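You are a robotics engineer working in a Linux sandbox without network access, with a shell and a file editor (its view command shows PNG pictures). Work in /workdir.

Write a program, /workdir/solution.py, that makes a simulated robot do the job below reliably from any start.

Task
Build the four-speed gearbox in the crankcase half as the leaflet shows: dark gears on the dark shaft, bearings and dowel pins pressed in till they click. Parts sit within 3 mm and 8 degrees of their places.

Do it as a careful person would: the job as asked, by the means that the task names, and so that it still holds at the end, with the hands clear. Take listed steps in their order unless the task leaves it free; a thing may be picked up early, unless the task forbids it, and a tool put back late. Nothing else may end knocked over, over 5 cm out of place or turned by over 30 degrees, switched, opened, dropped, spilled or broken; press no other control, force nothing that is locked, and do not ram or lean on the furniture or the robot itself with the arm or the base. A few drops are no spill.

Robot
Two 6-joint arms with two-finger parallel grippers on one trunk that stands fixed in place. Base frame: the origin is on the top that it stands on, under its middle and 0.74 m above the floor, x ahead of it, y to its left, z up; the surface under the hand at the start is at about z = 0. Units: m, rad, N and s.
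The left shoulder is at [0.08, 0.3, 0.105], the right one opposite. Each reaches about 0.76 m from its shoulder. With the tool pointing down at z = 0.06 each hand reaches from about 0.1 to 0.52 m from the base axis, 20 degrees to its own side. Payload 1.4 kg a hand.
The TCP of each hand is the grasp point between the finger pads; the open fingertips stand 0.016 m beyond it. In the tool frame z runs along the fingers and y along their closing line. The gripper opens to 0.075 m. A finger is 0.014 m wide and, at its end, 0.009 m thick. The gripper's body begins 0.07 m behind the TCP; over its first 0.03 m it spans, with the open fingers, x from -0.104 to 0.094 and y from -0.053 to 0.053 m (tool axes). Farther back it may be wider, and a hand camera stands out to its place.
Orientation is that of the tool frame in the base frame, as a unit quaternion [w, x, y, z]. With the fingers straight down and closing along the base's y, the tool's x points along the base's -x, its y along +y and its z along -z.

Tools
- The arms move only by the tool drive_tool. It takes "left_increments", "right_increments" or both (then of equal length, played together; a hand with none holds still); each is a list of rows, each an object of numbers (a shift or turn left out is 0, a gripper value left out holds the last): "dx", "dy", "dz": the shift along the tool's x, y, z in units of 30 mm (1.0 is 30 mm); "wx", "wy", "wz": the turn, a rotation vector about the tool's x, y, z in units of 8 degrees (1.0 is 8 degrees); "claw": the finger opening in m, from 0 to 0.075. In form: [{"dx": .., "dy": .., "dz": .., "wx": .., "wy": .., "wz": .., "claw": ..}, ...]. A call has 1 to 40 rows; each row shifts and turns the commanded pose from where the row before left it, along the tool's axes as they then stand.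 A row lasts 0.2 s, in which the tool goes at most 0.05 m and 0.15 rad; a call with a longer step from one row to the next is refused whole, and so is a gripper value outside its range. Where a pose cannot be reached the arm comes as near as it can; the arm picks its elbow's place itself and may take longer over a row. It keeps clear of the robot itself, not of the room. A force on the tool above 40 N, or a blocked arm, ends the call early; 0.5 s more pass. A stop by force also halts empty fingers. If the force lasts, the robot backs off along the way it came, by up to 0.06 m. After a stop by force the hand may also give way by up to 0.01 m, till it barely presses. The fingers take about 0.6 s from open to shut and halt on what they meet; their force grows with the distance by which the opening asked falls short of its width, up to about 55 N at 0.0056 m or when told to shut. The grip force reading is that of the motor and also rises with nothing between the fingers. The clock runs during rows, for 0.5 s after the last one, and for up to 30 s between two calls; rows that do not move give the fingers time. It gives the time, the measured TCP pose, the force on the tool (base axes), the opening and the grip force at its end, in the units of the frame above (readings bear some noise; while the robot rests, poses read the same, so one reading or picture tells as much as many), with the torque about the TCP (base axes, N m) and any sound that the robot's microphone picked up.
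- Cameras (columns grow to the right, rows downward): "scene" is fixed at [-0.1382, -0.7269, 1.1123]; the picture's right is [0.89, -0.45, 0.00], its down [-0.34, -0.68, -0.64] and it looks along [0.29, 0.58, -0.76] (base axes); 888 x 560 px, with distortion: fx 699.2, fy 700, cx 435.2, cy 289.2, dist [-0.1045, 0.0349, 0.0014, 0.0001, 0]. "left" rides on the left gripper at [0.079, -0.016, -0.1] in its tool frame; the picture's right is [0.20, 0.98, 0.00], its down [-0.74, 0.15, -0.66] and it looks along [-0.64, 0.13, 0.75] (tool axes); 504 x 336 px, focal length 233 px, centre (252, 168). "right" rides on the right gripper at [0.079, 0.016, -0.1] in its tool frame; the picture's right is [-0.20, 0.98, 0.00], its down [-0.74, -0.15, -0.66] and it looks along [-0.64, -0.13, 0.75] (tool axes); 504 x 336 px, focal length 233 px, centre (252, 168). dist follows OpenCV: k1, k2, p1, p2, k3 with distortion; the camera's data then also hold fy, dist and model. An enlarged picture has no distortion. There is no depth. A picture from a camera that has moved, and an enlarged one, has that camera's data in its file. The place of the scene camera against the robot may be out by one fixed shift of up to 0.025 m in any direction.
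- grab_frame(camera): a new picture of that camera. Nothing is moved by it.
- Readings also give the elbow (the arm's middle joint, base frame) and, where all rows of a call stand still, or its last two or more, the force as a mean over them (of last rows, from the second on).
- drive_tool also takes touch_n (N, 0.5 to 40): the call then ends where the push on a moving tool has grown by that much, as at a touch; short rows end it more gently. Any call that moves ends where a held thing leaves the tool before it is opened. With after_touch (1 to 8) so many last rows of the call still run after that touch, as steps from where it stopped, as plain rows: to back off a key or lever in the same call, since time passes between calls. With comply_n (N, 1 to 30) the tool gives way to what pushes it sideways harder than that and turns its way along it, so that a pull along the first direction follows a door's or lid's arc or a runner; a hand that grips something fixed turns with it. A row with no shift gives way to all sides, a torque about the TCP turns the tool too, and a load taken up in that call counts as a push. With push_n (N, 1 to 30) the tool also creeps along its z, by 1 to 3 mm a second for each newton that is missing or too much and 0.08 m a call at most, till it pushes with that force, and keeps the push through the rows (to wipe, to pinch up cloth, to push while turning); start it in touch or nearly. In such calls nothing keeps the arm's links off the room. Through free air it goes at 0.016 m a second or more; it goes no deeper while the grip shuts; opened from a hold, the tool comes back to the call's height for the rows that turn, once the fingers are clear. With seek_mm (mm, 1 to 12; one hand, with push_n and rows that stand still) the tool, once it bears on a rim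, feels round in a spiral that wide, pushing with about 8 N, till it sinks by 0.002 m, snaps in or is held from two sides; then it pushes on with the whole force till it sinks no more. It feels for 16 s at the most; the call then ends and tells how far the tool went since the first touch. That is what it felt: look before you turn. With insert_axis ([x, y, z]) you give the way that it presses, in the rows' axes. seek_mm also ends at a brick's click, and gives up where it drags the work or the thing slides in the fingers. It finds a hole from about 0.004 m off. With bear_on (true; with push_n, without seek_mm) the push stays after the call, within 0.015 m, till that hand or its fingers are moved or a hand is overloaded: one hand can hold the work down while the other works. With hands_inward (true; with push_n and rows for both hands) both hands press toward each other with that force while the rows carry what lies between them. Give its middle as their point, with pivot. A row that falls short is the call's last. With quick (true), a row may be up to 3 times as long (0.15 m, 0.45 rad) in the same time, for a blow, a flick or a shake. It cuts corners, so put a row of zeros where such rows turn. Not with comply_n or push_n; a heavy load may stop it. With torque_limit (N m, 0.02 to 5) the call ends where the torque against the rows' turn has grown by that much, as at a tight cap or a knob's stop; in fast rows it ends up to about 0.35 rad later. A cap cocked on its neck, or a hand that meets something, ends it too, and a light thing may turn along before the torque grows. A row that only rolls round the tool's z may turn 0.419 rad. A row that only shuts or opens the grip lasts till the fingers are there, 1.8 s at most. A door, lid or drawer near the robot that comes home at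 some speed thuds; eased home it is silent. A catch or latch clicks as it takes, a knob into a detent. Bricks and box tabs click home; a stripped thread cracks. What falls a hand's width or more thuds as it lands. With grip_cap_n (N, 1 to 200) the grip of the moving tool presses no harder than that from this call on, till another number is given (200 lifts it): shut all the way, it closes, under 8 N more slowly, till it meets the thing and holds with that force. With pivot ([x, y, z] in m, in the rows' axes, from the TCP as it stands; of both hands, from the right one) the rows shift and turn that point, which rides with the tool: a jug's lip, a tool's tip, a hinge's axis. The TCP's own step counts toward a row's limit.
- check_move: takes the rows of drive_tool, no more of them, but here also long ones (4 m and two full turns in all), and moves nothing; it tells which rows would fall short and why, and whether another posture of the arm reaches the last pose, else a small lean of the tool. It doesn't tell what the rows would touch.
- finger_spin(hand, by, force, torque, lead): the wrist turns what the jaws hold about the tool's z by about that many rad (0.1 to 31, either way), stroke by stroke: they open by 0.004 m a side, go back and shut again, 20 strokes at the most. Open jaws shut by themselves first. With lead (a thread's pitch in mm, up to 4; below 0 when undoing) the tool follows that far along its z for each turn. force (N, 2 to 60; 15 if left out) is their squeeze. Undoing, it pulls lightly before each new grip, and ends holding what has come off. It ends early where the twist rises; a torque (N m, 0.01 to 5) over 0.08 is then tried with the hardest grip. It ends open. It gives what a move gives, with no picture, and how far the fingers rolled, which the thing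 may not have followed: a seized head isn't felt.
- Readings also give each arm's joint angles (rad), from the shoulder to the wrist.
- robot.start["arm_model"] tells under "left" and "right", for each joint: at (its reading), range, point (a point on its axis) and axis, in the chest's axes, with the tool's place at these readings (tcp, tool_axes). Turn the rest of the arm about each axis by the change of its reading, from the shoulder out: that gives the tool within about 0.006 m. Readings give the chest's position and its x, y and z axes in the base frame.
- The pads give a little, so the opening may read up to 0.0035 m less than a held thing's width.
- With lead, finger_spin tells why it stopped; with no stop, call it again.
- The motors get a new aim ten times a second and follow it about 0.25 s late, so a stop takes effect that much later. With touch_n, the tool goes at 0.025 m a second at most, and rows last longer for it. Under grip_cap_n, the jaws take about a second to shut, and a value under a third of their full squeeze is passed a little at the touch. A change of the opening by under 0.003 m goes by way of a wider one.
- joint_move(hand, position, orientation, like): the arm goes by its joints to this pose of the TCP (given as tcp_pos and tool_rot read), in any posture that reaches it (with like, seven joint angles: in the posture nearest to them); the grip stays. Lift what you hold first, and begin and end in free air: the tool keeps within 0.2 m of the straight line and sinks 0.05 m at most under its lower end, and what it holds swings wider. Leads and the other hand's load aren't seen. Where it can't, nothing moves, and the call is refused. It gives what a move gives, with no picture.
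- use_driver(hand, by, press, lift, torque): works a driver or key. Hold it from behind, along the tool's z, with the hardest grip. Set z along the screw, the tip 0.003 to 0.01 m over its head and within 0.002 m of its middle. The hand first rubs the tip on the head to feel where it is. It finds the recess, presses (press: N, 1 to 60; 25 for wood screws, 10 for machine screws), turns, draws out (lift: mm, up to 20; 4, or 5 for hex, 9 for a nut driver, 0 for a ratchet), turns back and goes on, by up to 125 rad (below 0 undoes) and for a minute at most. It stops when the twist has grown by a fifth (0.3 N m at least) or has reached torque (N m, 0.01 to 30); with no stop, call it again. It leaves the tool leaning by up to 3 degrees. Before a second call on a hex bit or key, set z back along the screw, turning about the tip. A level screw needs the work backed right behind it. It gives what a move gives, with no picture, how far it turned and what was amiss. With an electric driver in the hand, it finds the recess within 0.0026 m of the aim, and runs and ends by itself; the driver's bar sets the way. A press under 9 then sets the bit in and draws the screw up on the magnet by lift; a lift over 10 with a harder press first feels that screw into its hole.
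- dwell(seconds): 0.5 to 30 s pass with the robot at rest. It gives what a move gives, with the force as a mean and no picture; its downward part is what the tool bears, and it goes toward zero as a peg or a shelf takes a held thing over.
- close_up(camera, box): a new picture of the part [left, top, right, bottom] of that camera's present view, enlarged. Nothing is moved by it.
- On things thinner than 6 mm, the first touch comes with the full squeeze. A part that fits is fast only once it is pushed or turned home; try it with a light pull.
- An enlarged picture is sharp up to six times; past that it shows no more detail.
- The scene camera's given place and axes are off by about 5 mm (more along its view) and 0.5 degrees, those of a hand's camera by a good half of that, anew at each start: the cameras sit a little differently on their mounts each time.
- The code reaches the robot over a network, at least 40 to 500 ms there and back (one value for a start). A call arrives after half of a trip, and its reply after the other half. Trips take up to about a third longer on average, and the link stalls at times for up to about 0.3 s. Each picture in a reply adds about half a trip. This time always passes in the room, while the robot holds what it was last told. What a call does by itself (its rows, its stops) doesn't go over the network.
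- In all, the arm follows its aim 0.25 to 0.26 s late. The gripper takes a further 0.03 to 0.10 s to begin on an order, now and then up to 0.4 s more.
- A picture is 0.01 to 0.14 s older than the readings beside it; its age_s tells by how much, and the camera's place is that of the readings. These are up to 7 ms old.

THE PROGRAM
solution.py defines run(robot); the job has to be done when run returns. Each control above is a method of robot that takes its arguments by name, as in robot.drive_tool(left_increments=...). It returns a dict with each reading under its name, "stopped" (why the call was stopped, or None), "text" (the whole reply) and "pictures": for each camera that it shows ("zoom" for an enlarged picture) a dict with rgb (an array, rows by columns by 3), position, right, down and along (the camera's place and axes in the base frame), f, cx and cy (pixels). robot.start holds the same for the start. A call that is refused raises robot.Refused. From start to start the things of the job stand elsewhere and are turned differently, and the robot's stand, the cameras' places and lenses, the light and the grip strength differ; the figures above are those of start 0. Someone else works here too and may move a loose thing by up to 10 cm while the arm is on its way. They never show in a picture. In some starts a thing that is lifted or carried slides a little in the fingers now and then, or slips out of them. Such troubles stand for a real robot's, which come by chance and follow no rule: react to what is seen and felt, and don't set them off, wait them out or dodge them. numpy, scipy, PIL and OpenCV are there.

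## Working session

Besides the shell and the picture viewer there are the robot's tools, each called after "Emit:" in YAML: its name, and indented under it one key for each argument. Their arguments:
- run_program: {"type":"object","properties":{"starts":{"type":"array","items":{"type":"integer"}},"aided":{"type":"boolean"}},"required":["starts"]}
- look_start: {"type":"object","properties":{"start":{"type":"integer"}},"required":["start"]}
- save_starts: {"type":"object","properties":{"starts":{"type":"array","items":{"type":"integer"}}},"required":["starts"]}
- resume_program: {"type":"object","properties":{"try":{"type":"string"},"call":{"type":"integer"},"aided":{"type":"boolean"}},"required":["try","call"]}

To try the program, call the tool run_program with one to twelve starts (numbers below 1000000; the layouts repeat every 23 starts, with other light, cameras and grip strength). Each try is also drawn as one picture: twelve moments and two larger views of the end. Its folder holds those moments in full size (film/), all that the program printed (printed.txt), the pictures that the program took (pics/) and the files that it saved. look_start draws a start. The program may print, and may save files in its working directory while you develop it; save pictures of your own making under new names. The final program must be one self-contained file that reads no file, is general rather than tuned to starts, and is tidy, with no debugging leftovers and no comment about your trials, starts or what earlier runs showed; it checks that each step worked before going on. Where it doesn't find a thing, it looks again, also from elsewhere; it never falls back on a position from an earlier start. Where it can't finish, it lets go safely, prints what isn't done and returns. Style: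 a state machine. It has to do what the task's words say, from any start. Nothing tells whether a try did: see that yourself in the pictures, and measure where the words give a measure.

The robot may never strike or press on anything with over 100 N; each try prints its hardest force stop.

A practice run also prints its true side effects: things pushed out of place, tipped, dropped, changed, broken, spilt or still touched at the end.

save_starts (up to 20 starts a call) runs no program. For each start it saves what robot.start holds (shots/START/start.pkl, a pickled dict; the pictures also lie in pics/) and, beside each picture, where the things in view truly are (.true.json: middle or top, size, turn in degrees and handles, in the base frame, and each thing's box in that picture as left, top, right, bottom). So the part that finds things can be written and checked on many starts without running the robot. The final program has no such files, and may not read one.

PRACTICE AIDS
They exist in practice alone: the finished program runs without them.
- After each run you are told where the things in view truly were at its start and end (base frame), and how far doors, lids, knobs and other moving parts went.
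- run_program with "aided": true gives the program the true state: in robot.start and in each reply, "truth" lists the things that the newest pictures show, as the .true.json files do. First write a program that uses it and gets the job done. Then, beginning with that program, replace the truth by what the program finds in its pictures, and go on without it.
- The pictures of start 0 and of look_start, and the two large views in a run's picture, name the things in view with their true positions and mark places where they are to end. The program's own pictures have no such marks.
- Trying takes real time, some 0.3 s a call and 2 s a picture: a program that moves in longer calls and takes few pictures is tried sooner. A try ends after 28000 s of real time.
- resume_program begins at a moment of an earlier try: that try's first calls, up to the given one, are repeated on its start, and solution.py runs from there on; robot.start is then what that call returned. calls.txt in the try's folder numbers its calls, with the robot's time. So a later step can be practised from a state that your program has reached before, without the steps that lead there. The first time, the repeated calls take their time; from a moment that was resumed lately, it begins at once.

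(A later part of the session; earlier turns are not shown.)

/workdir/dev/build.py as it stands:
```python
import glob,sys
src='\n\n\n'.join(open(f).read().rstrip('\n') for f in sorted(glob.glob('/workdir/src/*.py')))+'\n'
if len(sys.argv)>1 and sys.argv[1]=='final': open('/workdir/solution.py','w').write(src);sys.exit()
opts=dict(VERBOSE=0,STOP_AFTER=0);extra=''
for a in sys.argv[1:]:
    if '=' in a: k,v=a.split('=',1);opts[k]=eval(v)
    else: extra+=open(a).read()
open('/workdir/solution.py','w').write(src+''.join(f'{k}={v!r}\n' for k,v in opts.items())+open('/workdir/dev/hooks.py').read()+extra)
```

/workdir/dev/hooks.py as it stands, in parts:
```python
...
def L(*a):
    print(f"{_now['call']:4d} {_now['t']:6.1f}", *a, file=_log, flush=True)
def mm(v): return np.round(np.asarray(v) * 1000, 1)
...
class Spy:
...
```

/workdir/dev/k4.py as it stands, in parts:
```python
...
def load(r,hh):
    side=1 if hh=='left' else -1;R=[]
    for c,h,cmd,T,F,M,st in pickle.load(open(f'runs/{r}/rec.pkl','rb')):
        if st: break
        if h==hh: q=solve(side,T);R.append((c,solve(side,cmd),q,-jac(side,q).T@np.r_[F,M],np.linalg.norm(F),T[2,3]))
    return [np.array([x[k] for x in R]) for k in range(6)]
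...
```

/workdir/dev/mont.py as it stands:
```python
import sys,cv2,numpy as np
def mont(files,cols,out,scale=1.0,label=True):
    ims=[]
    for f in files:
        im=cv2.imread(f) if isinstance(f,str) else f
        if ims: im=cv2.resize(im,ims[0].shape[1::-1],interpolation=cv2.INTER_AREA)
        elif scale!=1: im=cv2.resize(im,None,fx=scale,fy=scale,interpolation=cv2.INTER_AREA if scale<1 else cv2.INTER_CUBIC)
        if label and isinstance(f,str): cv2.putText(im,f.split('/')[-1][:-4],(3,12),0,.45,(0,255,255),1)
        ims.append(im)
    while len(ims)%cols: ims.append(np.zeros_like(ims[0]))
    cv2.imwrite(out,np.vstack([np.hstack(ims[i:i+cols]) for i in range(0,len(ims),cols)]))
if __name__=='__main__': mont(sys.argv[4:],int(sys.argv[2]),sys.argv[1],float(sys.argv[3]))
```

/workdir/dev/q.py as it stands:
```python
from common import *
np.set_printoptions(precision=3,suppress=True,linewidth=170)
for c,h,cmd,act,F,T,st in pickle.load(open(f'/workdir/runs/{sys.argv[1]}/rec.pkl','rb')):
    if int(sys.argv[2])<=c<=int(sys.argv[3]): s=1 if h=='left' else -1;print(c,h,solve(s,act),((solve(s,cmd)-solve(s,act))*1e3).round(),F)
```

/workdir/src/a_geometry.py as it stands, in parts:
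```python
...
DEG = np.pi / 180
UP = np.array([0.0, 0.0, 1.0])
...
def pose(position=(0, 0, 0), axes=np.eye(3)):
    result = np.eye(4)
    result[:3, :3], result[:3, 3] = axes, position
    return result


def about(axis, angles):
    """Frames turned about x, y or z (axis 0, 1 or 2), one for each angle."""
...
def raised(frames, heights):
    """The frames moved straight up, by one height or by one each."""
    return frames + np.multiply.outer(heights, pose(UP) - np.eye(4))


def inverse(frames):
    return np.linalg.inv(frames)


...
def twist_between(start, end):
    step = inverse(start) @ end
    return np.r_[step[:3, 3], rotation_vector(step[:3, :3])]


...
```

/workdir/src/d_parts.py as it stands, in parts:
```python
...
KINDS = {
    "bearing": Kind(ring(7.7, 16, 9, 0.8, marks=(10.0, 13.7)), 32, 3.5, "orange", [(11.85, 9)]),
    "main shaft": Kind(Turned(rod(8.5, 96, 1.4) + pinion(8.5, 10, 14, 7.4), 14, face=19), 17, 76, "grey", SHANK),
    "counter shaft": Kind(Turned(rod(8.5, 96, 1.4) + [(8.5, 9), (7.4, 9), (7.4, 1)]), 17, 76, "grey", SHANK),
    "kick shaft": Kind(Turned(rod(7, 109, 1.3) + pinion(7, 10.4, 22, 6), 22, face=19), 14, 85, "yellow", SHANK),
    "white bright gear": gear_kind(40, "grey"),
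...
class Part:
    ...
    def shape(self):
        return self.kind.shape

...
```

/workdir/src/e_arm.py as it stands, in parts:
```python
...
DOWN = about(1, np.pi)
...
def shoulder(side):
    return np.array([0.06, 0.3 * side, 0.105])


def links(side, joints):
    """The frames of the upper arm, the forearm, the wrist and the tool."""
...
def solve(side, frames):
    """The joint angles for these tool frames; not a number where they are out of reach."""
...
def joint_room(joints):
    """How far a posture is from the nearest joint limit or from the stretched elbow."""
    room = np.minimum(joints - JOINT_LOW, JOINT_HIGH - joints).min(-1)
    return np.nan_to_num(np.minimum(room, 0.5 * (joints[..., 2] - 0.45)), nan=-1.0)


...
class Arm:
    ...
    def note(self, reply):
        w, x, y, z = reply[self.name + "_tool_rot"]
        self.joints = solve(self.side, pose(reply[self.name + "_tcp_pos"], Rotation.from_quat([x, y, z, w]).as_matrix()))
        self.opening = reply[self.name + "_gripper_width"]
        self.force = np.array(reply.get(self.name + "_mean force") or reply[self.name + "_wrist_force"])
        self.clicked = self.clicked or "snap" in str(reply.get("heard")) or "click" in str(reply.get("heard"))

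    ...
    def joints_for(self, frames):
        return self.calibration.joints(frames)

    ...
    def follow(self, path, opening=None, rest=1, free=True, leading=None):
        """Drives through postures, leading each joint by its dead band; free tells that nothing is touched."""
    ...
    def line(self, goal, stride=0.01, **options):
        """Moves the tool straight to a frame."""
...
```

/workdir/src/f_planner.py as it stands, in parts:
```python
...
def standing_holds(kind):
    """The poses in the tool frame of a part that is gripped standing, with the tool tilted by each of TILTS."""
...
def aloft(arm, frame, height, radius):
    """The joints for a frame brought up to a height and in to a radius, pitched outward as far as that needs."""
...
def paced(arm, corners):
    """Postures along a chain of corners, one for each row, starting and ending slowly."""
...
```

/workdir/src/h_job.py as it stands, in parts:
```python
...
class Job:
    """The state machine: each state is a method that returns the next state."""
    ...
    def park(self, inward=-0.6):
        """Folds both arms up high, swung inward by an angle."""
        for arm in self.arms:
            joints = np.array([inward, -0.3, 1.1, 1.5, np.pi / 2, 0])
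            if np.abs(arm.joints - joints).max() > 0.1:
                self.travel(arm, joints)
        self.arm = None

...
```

View /workdir/dev/a.png

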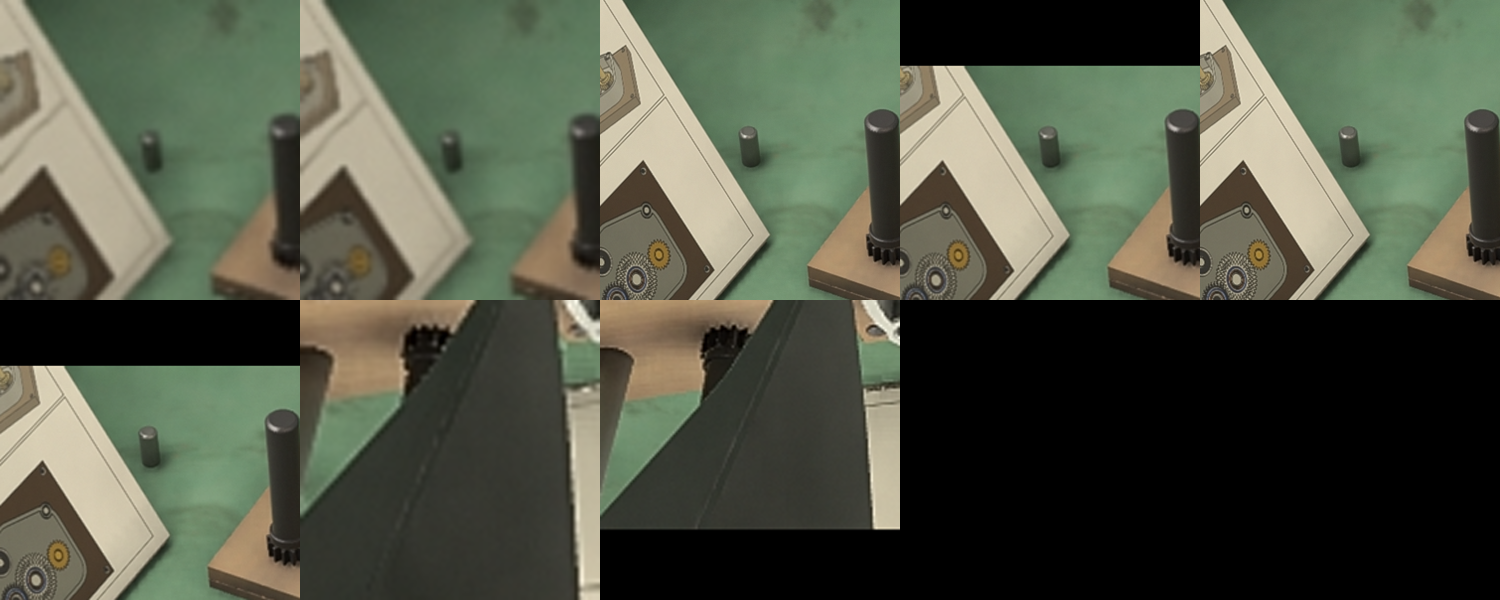

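```bash
cd /workdir && sed -n '/^ 540 /,/^ 566 /p' runs/012_start2/log.txt | cut -c1-190 | grep -v "nudge" | head -70; python3 dev/q.py 012_start2 541 552
```

```text
 540  814.4     . drive r 2  p [ 132.8 -399.5   26.6] F [-1.7  1.7 -0.7] w 38.2 0.1  
 541  815.5     . drive r 2  p [ 134.3 -400.6   26.9] F [-2.   0.2 -0.2] w 38.2 0.0  
 541  815.5   centre False 7 [-3.8  2. ] h 3.5
 542  816.6     . drive r 1  p [ 134.1 -401.1   26.9] F [-2.6  1.8  0. ] w 22.9 55.9  
 543  818.3     . drive r 5  p [ 136.8 -401.2   57.9] F [ 0.1  0.4 -0.8] w 22.9 56.2  
 544  818.3   fit bronze bush q0.84 n117 d [ 0.7 -0.5  0.5] [ 0.2 -0.2 -0.4] at [ 119.9 -407.3   31.8] z [ 0.1 -0.5]
 544  818.3   hold [ 0.9  1.9 24.2] [-13.5 -11.7] w 22.9
 544  818.3 CARRY 
 545  826.0     . drive r 30  p [ 363.8 -296.3  162.1] F [1.9 0.4 2.1] w 22.9 56.0  
 546  826.0   fit Case q0.88 n302 d [ 1.5  2.6 -0.1] [ 0.2 -0.7  0.4] at [ 351.1 -278.8   -0.1] z [-0.7 -0.2]
 547  826.0   fit bronze bush q0.81 n117 d [ 0.1  0.1 -0.1] [-0.1  0.1  6.8] at [ 356.3 -276.6  145.8] z [1.1 0.2]
 547  826.0   fit counter shaft q0.69 n64 d [-0.1  0.  -0.4] [ 0.3  0.5 -7.5] at [ 349.5 -281.4   25.6] z [1.4 2.5]
 547  826.0   fit counter shaft q0.15 n72 d [-0.  -0.  -0.1] [0.6 0.9 0.5] at [ 349.5 -281.4   25.9] z [-2.3  3.5]
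 547  826.0   fit counter shaft q0.17 n66 d [-0.   0.   0.2] [ 0.2  0.2 -6.2] at [ 349.5 -281.4   26.2] z [-1.4  3.9]
 548  828.6     . drive r 2  p [ 363.3 -297.2  156.8] F [ 1.1 -1.   0.5] w 22.9 55.8  
 549  830.1     . drive r 4  p [ 362.5 -294.8  144.9] F [2.2 0.  0.9] w 22.9 55.9  
 549  830.1   hold [ 0.8  1.9 24.3] [-13.4 -11.6] w 22.9
 549  830.1 ALIGN 
 550  831.2     . drive r 2  p [ 358.4 -295.1  148.9] F [-1.9 -0.9 -0.7] w 22.9 56.1  
 551  832.3     . drive r 2  p [ 362.4 -294.9  143.9] F [-1.9 -0.3 -2.1] w 22.9 55.8  
 552  833.5     . drive r 2  p [ 359.5 -295.4  148.3] F [-2.5  0.1 -1.7] w 22.9 56.2  
 553  834.5     . drive r 2  p [ 362.6 -295.6  145.5] F [-1.3  0.1 -0.6] w 22.9 56.3  
 553  834.5   centre True 4 [1.4 0.4] h -0.2
 554  834.5   fit Case q0.87 n311 d [-0.  -1.4  0.5] [-0.2 -0.  -0.2] at [ 349.5 -282.8    0.5] z [-0.   0.2]
 555  836.6     . drive r 2  p [ 360.6 -296.1  150.4] F [-1.2 -0.9 -2. ] w 22.9 56.1  
 556  837.7     . drive r 2  p [ 364.5 -296.6  147.8] F [-1.5  0.5 -1.7] w 22.9 55.6  
 557  838.8     . drive r 2  p [ 362.4 -296.3  153.4] F [-1.5  0.6 -1.4] w 22.9 55.4  
 558  839.9     . drive r 2  p [ 362.  -296.9  150. ] F [-2.   0.4 -1.1] w 22.9 56.0  
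 558  839.9   centre True 4 [-0.1  0. ] h 2.1
 559  839.9   fit Case q0.87 n350 d [ 0.3 -1.2  0.7] [-0.2 -0.1 -0.2] at [ 349.9 -282.6    0.7] z [-0.1  0.2]
 560  842.0     . drive r 2  p [ 367.5 -296.9  157.3] F [-2.2  0.3 -1.1] w 22.9 55.8  
 561  843.1     . drive r 2  p [ 365.5 -296.9  152.9] F [-2.6  0.3 -2.2] w 22.9 55.7  
 562  844.2     . drive r 2  p [ 366.4 -296.5  154.8] F [-1.8 -0.6 -1.1] w 22.9 55.9  
 563  845.3     . drive r 2  p [ 367.1 -296.9  156.3] F [-1.3  0.1 -1.3] w 22.9 56.4  
 564  846.4     . drive r 2  p [ 367.1 -296.4  156.3] F [-2.1  0.2 -1.5] w 22.9 55.7  
 565  847.5     . drive r 2  p [ 367.8 -297.   155.1] F [-2.  -0.4 -0.9] w 22.9 55.8  
 566  848.6     . drive r 2  p [ 367.9 -296.8  155.1] F [-2.5  0.1 -1.5] w 22.9 56.4  
541 right [-0.707 -0.32   2.502  1.018  1.89   0.608] [-11.  12.  15. -47.   8.  -2.] [-2.0, 0.2, -0.2]
542 right [-0.708 -0.314  2.5    1.019  1.892  0.609] [-10.   7.  17. -48.   6.  -4.] [-2.6, 1.8, 0.0]
543 right [-0.696 -0.343  2.39   1.165  1.893  0.619] [-12. -18.  22. -31.   5. -12.] [0.1, 0.4, -0.8]
545 right [ 0.088  0.07   1.593  1.322  1.485 -1.016] [ -2. -41.  60. -53. -11. -12.] [1.9, 0.4, 2.1]
548 right [ 0.085  0.061  1.624  1.295  1.485 -1.014] [ -2. -44.  65. -57.  -8.  -0.] [1.1, -1.0, 0.5]
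549 right [ 0.094  0.047  1.687  1.239  1.488 -1.007] [ -2. -39.  56. -50.  -2.   4.] [2.2, 0.0, 0.9]
550 right [ 0.093  0.051  1.666  1.275  1.486 -1.007] [ -3. -11.  33. -24.  -2.  -5.] [-1.9, -0.9, -0.7]
551 right [ 0.093  0.089  1.643  1.286  1.486 -1.008] [ -3. -16.  35. -29.  -4.  -5.] [-1.9, -0.3, -2.1]
552 right [ 0.092  0.088  1.627  1.312  1.485 -1.007] [ -3.  -9.  28. -22.  -4.  -6.] [-2.5, 0.1, -1.7]
```

```bash
cd /workdir/dev && cat > x9.py <<'E'
from common import *
import re,collections
acc=collections.defaultdict(list)
for r in glob.glob('/workdir/runs/012_start[0234]'):
    st=None;kind=None
    rec={c:(h,cmd,act,F) for c,h,cmd,act,F,T,s in pickle.load(open(r+'/rec.pkl','rb'))}
    for l in open(r+'/log.txt'):
        w=l.split()
        if len(w)<3 or not w[0].isdigit(): continue
        if w[2].isupper() and w[2] not in('TEXT','EXC'): st=w[2]
        if w[2]=='CHOOSE' and "'" in l: kind=l.split("'")[1]
        if w[2]=='.' and st in('ALIGN','CARRY'): acc[kind].append(rec[int(w[0])][3][2])
        if w[2]=='.' and st in('APPROACH',): acc['none'].append(rec[int(w[0])][3][2])
for k,v in acc.items():
    vol=0
    if k in KINDS:
        p=KINDS[k].shape.profile;vol=np.pi*np.sum(-np.diff(p[:,1])*(p[1:,0]**2+p[:-1,0]**2)/2)-np.pi*p[0,0]**2*(p[0,1]-p[-1,1])
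    print(k,len(v),np.mean(v).round(2),np.std(v).round(2),'steel N',round(vol*7850*9.81,2))
E
python3 x9.py
```

```text
none 78 0.81 0.52 steel N 0.0
bearing 30 0.22 0.67 steel N 0.39
main shaft 126 -1.49 0.95 steel N 1.83
counter shaft 54 -1.66 1.33 steel N 1.62
white bright gear 24 -1.12 0.71 steel N 2.3
kick shaft 72 -1.89 0.78 steel N 1.99
red dark gear 26 0.26 0.9 steel N 0.56
red bright gear 22 -1.08 1.16 steel N 1.67
yellow dark gear 28 -0.53 1.22 steel N 0.82
yellow bright gear 23 -0.61 1.0 steel N 1.3
blue dark gear 23 -0.62 1.03 steel N 1.13
blue bright gear 31 -0.75 0.92 steel N 0.97
spacer ring 81 -0.13 1.1 steel N 0.2
bronze bush 130 -0.18 1.02 steel N 0.21
shift drum 97 -2.08 0.74 steel N 3.88
dowel pin 49 -0.17 0.85 steel N 0.12
```

```bash
cd /workdir && sed -n '/^ 522 /,/^ 540 /p' runs/012_start2/log.txt | cut -c1-190 | grep -v "nudge" | head -40; python3 dev/q.py 012_start2 518 541; python3 dev/q.py 012_start2 625 640; cat runs/012_start*/log.txt | grep -o "{.*}" | sed 's/[0-9]\+/N/g' | sort | uniq -c
```

```text
 522  786.9   fit bronze bush q0.88 n119 d [-0.3  0.5  1.3] [-0.3  0.1  0.1] at [ 349.6 -240.4  106.3] z [-0.3  0.1]
 522  786.9    truth [ 360. -257.  112.] tilt 0 z [105. 119.]
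 522  786.9 CHOOSE ('bronze bush', 'counter')
 522  786.9   plan right  cost 6.7 tilt 20.0 spins -84.0 59.5 short 0.0 from [ 119.9 -402.9] to [ 349.6 -281.4  105. ]
 522  786.9 APPROACH 
 523  795.8     . drive r 29  p [ 135.5 -396.5   52.9] F [1.6 0.5 0.8] w 38.2 0.0  
 524  795.8   fit bronze bush q0.84 n149 d [-2.3 -3.2 -1.4] [ 1.  -0.9 22. ] at [ 117.6 -406.1   -1.4] z [-0.9 -1. ]
 524  795.8    truth [ 126. -424.    7.] tilt 0 z [ 0. 14.]
 524  795.8 GRASP 
 525  797.6     . drive r 3  p [ 132.8 -395.9   42. ] F [0.2 0.3 0.7] w 38.2 0.2  
 526  798.7     . drive r 2  p [ 131.3 -395.4   38.8] F [-1.6  0.5 -1. ] w 38.2 0.0  
 527  799.8     . drive r 2  p [ 132.5 -397.8   41.1] F [-1.2  0.1 -0.8] w 38.2 0.1  
 528  800.9     . drive r 2  p [ 135.  -399.6   43.4] F [-1.5  0.  -1.4] w 38.2 0.1  
 529  802.0     . drive r 2  p [ 132.1 -395.3   40.4] F [-0.7 -0.1 -1.1] w 38.2 0.1  
 530  803.1     . drive r 2  p [ 133.5 -397.6   42.5] F [-1.6 -1.  -0.1] w 38.2 0.0  
 531  804.2     . drive r 2  p [ 132.1 -397.9   40.9] F [-1.6  0.7 -0.2] w 38.2 0.0  
 532  805.3     . drive r 2  p [ 134.5 -398.9   42.3] F [-1.7 -0.2 -1.7] w 38.2 0.0  
 532  805.3   centre False 7 [-1.6  2.6] h 3.1
 533  807.0     . drive r 5  p [ 134.3 -397.5   30. ] F [ 1.5 -0.9  0.4] w 38.2 0.1  
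 534  807.0   fit bronze bush q0.81 n143 d [ 0.8 -0.7 -0.2] [ 0.4 -0.9 10.4] at [ 118.4 -406.8   -0.2] z [-0.8 -0.7]
 535  808.9     . drive r 2  p [ 130.1 -394.8   21.3] F [-1.2  0.2 -0.7] w 38.2 0.0  
 536  810.0     . drive r 2  p [ 132.2 -397.1   23.1] F [-0.7 -0.3 -0.6] w 38.2 0.1  
 537  811.1     . drive r 2  p [ 134.2 -398.3   23.8] F [-1.5  0.5 -0.4] w 38.2 0.0  
 538  812.2     . drive r 2  p [ 135.1 -400.4   24.4] F [-1.9 -0.2 -0.1] w 38.2 0.2  
 539  813.3     . drive r 2  p [ 135.9 -401.7   25. ] F [-1.4 -0.5 -0.3] w 38.2 0.1  
 540  814.4     . drive r 2  p [ 132.8 -399.5   26.6] F [-1.7  1.7 -0.7] w 38.2 0.1  
518 right [ 0.105  0.135  1.675  1.249  1.312 -0.942] [ 2. -3. -1. -3.  0.  1.] [1.1, -0.3, 1.3]
519 right [ 0.107  0.137  1.673  1.25   1.313 -0.942] [ 0. -5.  1. -5. -1.  1.] [0.4, 0.3, 0.8]
520 right [ 0.105  0.146  1.499  1.413  1.314 -0.94 ] [  2.  18. -24.  16.  -2.  -3.] [-2.4, -0.3, -2.2]
523 right [-0.787 -0.616  2.52   1.077  1.809  0.614] [  3.  -8.  16. -17.   5.   1.] [1.6, 0.5, 0.8]
525 right [-0.808 -0.592  2.554  1.04   1.798  0.591] [-14.  12.  40. -54. -13. -24.] [0.2, 0.3, 0.7]
526 right [-0.796 -0.539  2.546  1.041  1.812  0.593] [-10.  10.   8. -42.   8.  -5.] [-1.6, 0.5, -1.0]
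527 right [-0.786 -0.542  2.538  1.042  1.826  0.599] [ -9.   1.   8. -38.   4.  -9.] [-1.2, 0.1, -0.8]
528 right [-0.783 -0.543  2.529  1.041  1.824  0.598] [ -1.   0.   9. -31.  -2.  -1.] [-1.5, 0.0, -1.4]
529 right [-0.768 -0.496  2.523  1.059  1.83   0.604] [-12.  13.   7. -22.  11.  -9.] [-0.7, -0.1, -1.1]
530 right [-0.756 -0.5    2.516  1.058  1.844  0.609] [-10.   3.   7. -38.  11.  -8.] [-1.6, -1.0, -0.1]
531 right [-0.749 -0.468  2.511  1.061  1.856  0.61 ] [ -5.  14.   5. -35.  12.  -3.] [-1.6, 0.7, -0.2]
532 right [-0.738 -0.47   2.505  1.06   1.86   0.615] [ -9.   0.   6. -31.  -4.  -8.] [-1.7, -0.2, -1.7]
533 right [-0.797 -0.588  2.601  0.975  1.808  0.598] [-29.  -8.  51. -63. -25. -35.] [1.5, -0.9, 0.4]
535 right [-0.781 -0.467  2.588  0.973  1.826  0.599] [-20.   1.  17. -60.   1. -10.] [-1.2, 0.2, -0.7]
536 right [-0.764 -0.454  2.575  0.975  1.841  0.605] [-17.  10.  16. -54.   1. -11.] [-0.7, -0.3, -0.6]
537 right [-0.75  -0.426  2.559  0.978  1.848  0.609] [-14.   8.  18. -49.   7.  -9.] [-1.5, 0.5, -0.4]
538 right [-0.739 -0.399  2.545  0.98   1.862  0.606] [-12.  10.  17. -40.   8.  -3.] [-1.9, -0.2, -0.1]
539 right [-0.728 -0.369  2.529  0.988  1.873  0.61 ] [-11.   5.  19. -38.   6.  -9.] [-1.4, -0.5, -0.3]
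540 right [-0.718 -0.343  2.514  1.016  1.883  0.61 ] [-11.   8.  17. -35.   6.  -6.] [-1.7, 1.7, -0.7]
541 right [-0.707 -0.32   2.502  1.018  1.89   0.608] [-11.  12.  15. -47.   8.  -2.] [-2.0, 0.2, -0.2]
625 right [ 0.067  0.081  1.69   1.244  1.462 -1.021] [ -3.   5.  22. -27. -11.  -6.] [-0.9, 0.2, 0.1]
626 right [ 0.069  0.032  1.79   1.15   1.459 -1.018] [ -2. -24.  36. -39. -27.   2.] [1.3, 0.0, 0.9]
627 right [ 0.056  0.008  1.819  1.123  1.444 -1.033] [ -8. -14.  33. -22. -15.  -7.] [1.6, 1.5, 0.9]
628 right [ 0.056  0.008  1.819  1.124  1.443 -1.036] [ -4. -14.  18. -20. -12.  -3.] [1.6, 0.6, 0.2]
629 right [ 0.056  0.008  1.818  1.124  1.443 -1.039] [ -4. -14.  19. -20. -11.   0.] [0.9, -0.2, 0.1]
630 right [ 0.056  0.012  1.637  1.28   1.442 -1.04 ] [ -7.   7.   4.   2. -11.   0.] [-2.4, 0.1, -0.9]
633 right [-0.856  0.05   1.765  1.253  1.57  -0.06 ] [-13.  15.  41. -30.  -8.   5.] [0.5, 0.1, 0.0]
635 right [-0.857  0.061  1.817  1.195  1.577 -0.058] [-10.  16.  40. -31.   5.   9.] [-0.4, 0.9, 1.2]
636 right [-0.853  0.063  1.818  1.193  1.576 -0.059] [-10.  18.  20. -15.  -7.  -5.] [-0.7, -0.5, -0.6]
637 right [-0.852  0.061  1.819  1.194  1.587 -0.058] [ -7.  -7.  20. -17.   3.  -6.] [-1.4, -0.5, -0.4]
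638 right [-0.854  0.067  1.817  1.194  1.582 -0.062] [ -4.  13.  23. -17.  -3.  -2.] [-1.0, 1.3, -0.4]
639 right [-0.86   0.085  1.931  1.065  1.581 -0.061] [ -9.  16.  40. -32.  -4.  10.] [0.1, 0.5, 0.8]
     15 {'heard': 'snap'}
      1 {'heard': 'thud', 'stopped in row N (left hand)': 'the held thing left the tool; the commanded pose is now the measured one'}
      3 {'stopped in row N (left hand)': 'the held thing left the tool; the commanded pose is now the measured one'}
      1 {'stops so far': N, 'stopped in row N (right hand)': 'the arm was blocked (hand on something outside); the commanded pose is now the measured one'}
     31 {'stops so far': N}
```

```bash
cd /workdir/dev && cat > probe1.py <<'E'

def run(robot):
    job = Job(Spy(robot)); 
    for arm in job.arms: arm.follow(paced(arm, [arm.joints, aloft(arm, arm.tool, 0.15, 1.0)]))
    job.park(-0.6)
    rng = np.random.default_rng(0); data = []; shown = 0
    def rows_to(arm, frames):
        rows = []; cur = arm.commanded
        for f in frames:
            t = twist_between(cur, f) / np.repeat([0.03, 8 * DEG], 3); cur = f
            rows.append(dict(zip(("dx", "dy", "dz", "wx", "wy", "wz"), map(float, t))))
        return rows
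    holds = standing_holds(KINDS["bronze bush"])
    while len(data) < 420:
        arm = job.arms[len(data) % 2]; which = len(data) // 2 % 3
        c = [shoulder(arm.side), shoulder(-arm.side), np.zeros(3)][which] * [1, 1, 0]
        a = rng.uniform(-1.3, 1.3); p = c + rng.uniform(0.09, 0.23) * np.array([np.cos(a), np.sin(a), 0]) + rng.choice([0, 0, 0.05]) * UP
        f = pose(p) @ about(2, rng.uniform(-np.pi, np.pi)) @ inverse(holds[rng.integers(len(holds))])
        q = solve(arm.side, f)
        if joint_room(q) < 0.03 or p[0] < 0.09: continue
        up = aloft(arm, f, 0.15, 1.0)
        qs = np.vstack([np.linspace(arm.joints, up, 5)[1:], np.linspace(up, q, 3)[1:]])
        r = robot.check_move(**{arm.name + "_increments": rows_to(arm, links(arm.side, qs)[-1])})
        data.append((arm.side, which, qs, {k: v for k, v in r.items() if k not in ("pictures", "truth")}))
    pickle.dump((data, [a.joints for a in job.arms]), open("probe.pkl", "wb"))
    arm = job.arms[0]
    for k in range(6):
        f = pose([0.3 + 0.03 * k, 0.3 - 0.02 * k, 0.13]) @ about(2, 0.2 * k) @ about(1, -0.2) @ DOWN
        if k % 2: f = raised(links(1, arm.joints)[-1], 0.0)
        x, y, z, w = Rotation.from_matrix(f[:3, :3]).as_quat()
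        r = job.robot.joint_move(hand="left", position=f[:3, 3].tolist(), orientation=[w, x, y, z]); arm.note(r); arm.commanded = f
        L("joint_move", mm(arm.aim - arm.joints))
        for d in (-0.03, 0.03):
            goal = raised(arm.tool, d); arm.line(goal); L("  line", mm(arm.joints - arm.joints_for(goal)), mm(arm.aim - arm.joints))
E
cd .. && python3 dev/build.py VERBOSE=1 dev/probe1.py
```

```text
(no output)
```

Emit:
run_program:
  starts: [2]
  aided: true

```text
start 2: the program ran to its end; ended at 124 s after 442 calls; force stops 0; side effects: none; picture: runs/013_start2/film.png
truly, at the start (base frame, m): dark main shaft middle [0.444, -0.455, 0.054], turned -88.0 degrees; bright counter shaft middle [0.446, -0.51, 0.054], turned -88.0 degrees; shift drum middle [0.219, -0.521, 0.041], turned 49.0 degrees; kick starter shaft middle [0.385, -0.704, 0.055], turned 8.0 degrees; white-ringed bright gear middle [0.167, -0.051, 0.008], turned -150.0 degrees; red-ringed bright gear middle [0.298, 0.084, 0.008], turned 122.0 degrees; red-ringed dark gear middle [0.389, -0.103, 0.008], turned 167.0 degrees; yellow-ringed bright gear middle [0.458, -0.095, 0.008], turned -120.0 degrees; yellow-ringed dark gear middle [0.326, -0.073, 0.008], turned -33.0 degrees; blue-ringed bright gear middle [0.222, -0.275, 0.008], turned 25.0 degrees; blue-ringed dark gear middle [0.213, -0.151, 0.008], turned 86.0 degrees; spacer ring middle [0.266, -0.34, 0.005], turned 173.0 degrees; bronze bush middle [0.234, -0.425, 0.007], turned -176.0 degrees; spacer ring middle [0.535, -0.679, 0.005], turned -105.0 degrees; bronze bush middle [0.126, -0.424, 0.007], turned 70.0 degrees; shaft bearing middle [0.246, -0.211, 0.005], turned 117.0 degrees
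truly, at the end (base frame, m): dark main shaft middle [0.444, -0.455, 0.054], turned -88.0 degrees; bright counter shaft middle [0.446, -0.51, 0.054], turned -88.0 degrees; shift drum middle [0.219, -0.521, 0.041], turned 49.0 degrees; kick starter shaft middle [0.385, -0.704, 0.055], turned 8.0 degrees; white-ringed bright gear middle [0.167, -0.051, 0.008], turned -150.0 degrees; red-ringed bright gear middle [0.298, 0.084, 0.008], turned 122.0 degrees; red-ringed dark gear middle [0.389, -0.103, 0.008], turned 167.0 degrees; yellow-ringed bright gear middle [0.458, -0.095, 0.008], turned -120.0 degrees; yellow-ringed dark gear middle [0.326, -0.073, 0.008], turned -33.0 degrees; blue-ringed bright gear middle [0.222, -0.275, 0.008], turned 25.0 degrees; blue-ringed dark gear middle [0.213, -0.151, 0.008], turned 86.0 degrees; spacer ring middle [0.266, -0.34, 0.005], turned 173.0 degrees; bronze bush middle [0.234, -0.425, 0.007], turned -176.0 degrees; spacer ring middle [0.535, -0.679, 0.005], turned -105.0 degrees; shaft bearing middle [0.246, -0.211, 0.005], turned 117.0 degrees; dowel pin middle [0.551, -0.493, 0.011], turned 12.0 degrees
```

```bash
cd /workdir/dev && tail -32 ../runs/013_start2/log.txt | cut -c1-200 | grep -v TEXT; cat > x10.py <<'E'
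from common import *
import re,collections
data,park=pickle.load(open('/workdir/runs/013_start2/probe.pkl','rb'))
c=collections.Counter(re.sub(r'[-\d.]+','N',d[3]['text'])[:330] for d in data)
for k,v in c.most_common(8): print(v,repr(k))
print([d[3] for d in data if 'short' in d[3]['text']][0])
E
python3 x10.py
```

```text
   9  104.8     . drive l 4  p [294.  299.9 104. ] F [-0.4  0.3  0.8] w 74.8 0.0  
   9  104.8   line [-1.8  4.5 -5.8  3.3 -2.3 -1.6] [  2.1   9.4  16.5 -16.8   2.4   1.9]
  10  106.5     . drive l 5  p [293.7 299.1 135.8] F [-1.2  1.  -1.8] w 74.8 0.1  
  10  106.5   line [ 5.1 -6.3 -1.8  2.1  2.5  0.8] [ -2.9   4.  -17.2  13.4  -0.2   1.1]
  11  107.6     . joint l 0 {'hand': 'left', 'position': [0.36, 0.26, 0.13], 'orientation': [np.float64(0.09784339500725578), np.float64(-0.1976768116540839), np.float64(0.975170327201816), np.float64
  11  107.6 joint_move [  2.5  10.3 -20.9   0.2  23.8  61.2]
  12  109.3     . drive l 5  p [353.7 260.5  97.9] F [ 0.8 -0.7  0. ] w 74.8 0.1  
  12  109.3   line [ 0.9 -5.8  5.4 -4.8  9.7 18.4] [  1.5  18.1   8.  -10.5  -0.3  -8.5]
  13  111.0     . drive l 5  p [352.6 261.3 129.6] F [-0.3  0.  -1. ] w 74.8 0.0  
  13  111.0   line [ -2.4 -10.5   4.7  -0.8  -0.4  -0.3] [  4.  -11.1 -24.4  16.7   0.   -8.1]
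  14  112.0     . joint l 0 {'hand': 'left', 'position': [0.3526, 0.2613000000000001, 0.12960000000000002], 'orientation': [np.float64(0.09602083878326954), np.float64(-0.17803863857731184), np.float6
  14  112.0 joint_move [-0.6 -0.7 -0.7 -1.1 -1.4 -0.5]
  15  113.7     . drive l 5  p [353.4 261.5 100.6] F [ 0.9 -0.3  1.5] w 74.8 0.0  
  15  113.7   line [-1.4 -0.2 -5.3  1.1 -0.9  0.5] [  0.7  12.4  15.8 -14.5  -0.6  -1.2]
  16  115.2     . drive l 4  p [352.7 262.  133.8] F [-1.1  0.  -1.8] w 74.8 0.0  
  16  115.2   line [ -0.8 -12.1   0.4   1.2   0.8  -1. ] [  1.6  -4.9 -21.1  14.6  -1.4  -0.1]
  17  116.3     . joint l 0 {'hand': 'left', 'position': [0.42, 0.21999999999999997, 0.13], 'orientation': [np.float64(0.09195266597143176), np.float64(-0.3874728726327713), np.float64(0.9164595255079
  17  116.3 joint_move [  1.6   9.2 -19.7  31.3  21.1  55.5]
  18  117.8     . drive l 4  p [421.7 218.8  98.9] F [ 1.4 -0.3  1.1] w 74.8 0.1  
  18  117.8   line [ 0.6  2.  -4.6  3.6  8.5 16.2] [  0.9 -11.4  16.9 -17.5  -2.3  -9.4]
  19  119.4     . drive l 4  p [420.5 218.8 128.8] F [-1.9  0.2 -1.6] w 74.8 0.1  
  19  119.4   line [ 0.1 -3.1  4.6  0.2 -1.2 -0.4] [  0.9  15.5 -24.4  14.5  -1.   -8.9]
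  20  120.3     . joint l 0 {'hand': 'left', 'position': [0.4205000000000001, 0.21880000000000002, 0.12879999999999997], 'orientation': [np.float64(0.09497146536134454), np.float64(-0.3698888650915519
  20  120.3 joint_move [ 0.7  2.3  2.4 -4.6  0.1  0.7]
  21  122.0     . drive l 5  p [419.9 219.3  97.1] F [ 2.6 -0.7  0.3] w 74.8 0.2  
  21  122.0   line [-0.1  2.8  8.4 -8.3  0.9  2.7] [  0.6 -16.    4.9  -7.2  -0.7  -2.1]
  22  123.7     . drive l 5  p [422.  219.2 132.1] F [-2.3  1.  -0.4] w 74.8 0.0  
  22  123.7   line [ -0.6  -1.4 -17.7   7.3   0.2  -1.6] [ 1.3 13.6 -5.5  9.1 -0.9 -0.5]
286 'every row is in reach'
29 "right hand would fall short: row N (row N: the arm would meet the robot's body; short by N m and N rad; no clear posture reaches the last pose from here; it does with the tool turned by [N, N, N] rad about the base axes)"
28 "left hand would fall short: row N (row N: the arm would meet the robot's body; short by N m and N rad; no clear posture reaches the last pose from here; it does with the tool turned by [N, N, N] rad about the base axes)"
7 'left hand would fall short: row N, N, N (row N: the arm would meet the other arm; short by N m and N rad; no clear posture reaches the last pose from here)'
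6 "left hand would fall short: row N, N (row N: the arm would meet the robot's body; short by N m and N rad; no clear posture reaches the last pose from here; it does with the tool turned by [N, N, N] rad about the base axes)"
6 "right hand would fall short: row N, N (row N: the arm would meet the robot's body; short by N m and N rad; no clear posture reaches the last pose from here; it does with the tool turned by [N, N, N] rad about the base axes)"
6 'left hand would fall short: row N, N, N, N, N (row N: joint N at its end (N is at the shoulder); short by N m and N rad; no clear posture reaches the last pose from here)'
5 "right hand would fall short: row N, N (row N: the arm would meet the robot's body; short by N m and N rad; no clear posture reaches the last pose from here)"
{'stopped': None, 'text': "left hand would fall short: row 6 (row 6: the arm would meet the robot's body; short by 0.006 m and 0.0 rad; no clear posture reaches the last pose from here; it does with the tool turned by [0.035, 0.209, -0.157] rad about the base axes)", 'left hand would fall short': "row 6 (row 6: the arm would meet the robot's body; short by 0.006 m and 0.0 rad; no clear posture reaches the last pose from here; it does with the tool turned by [0.035, 0.209, -0.157] rad about the base axes)"}
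```

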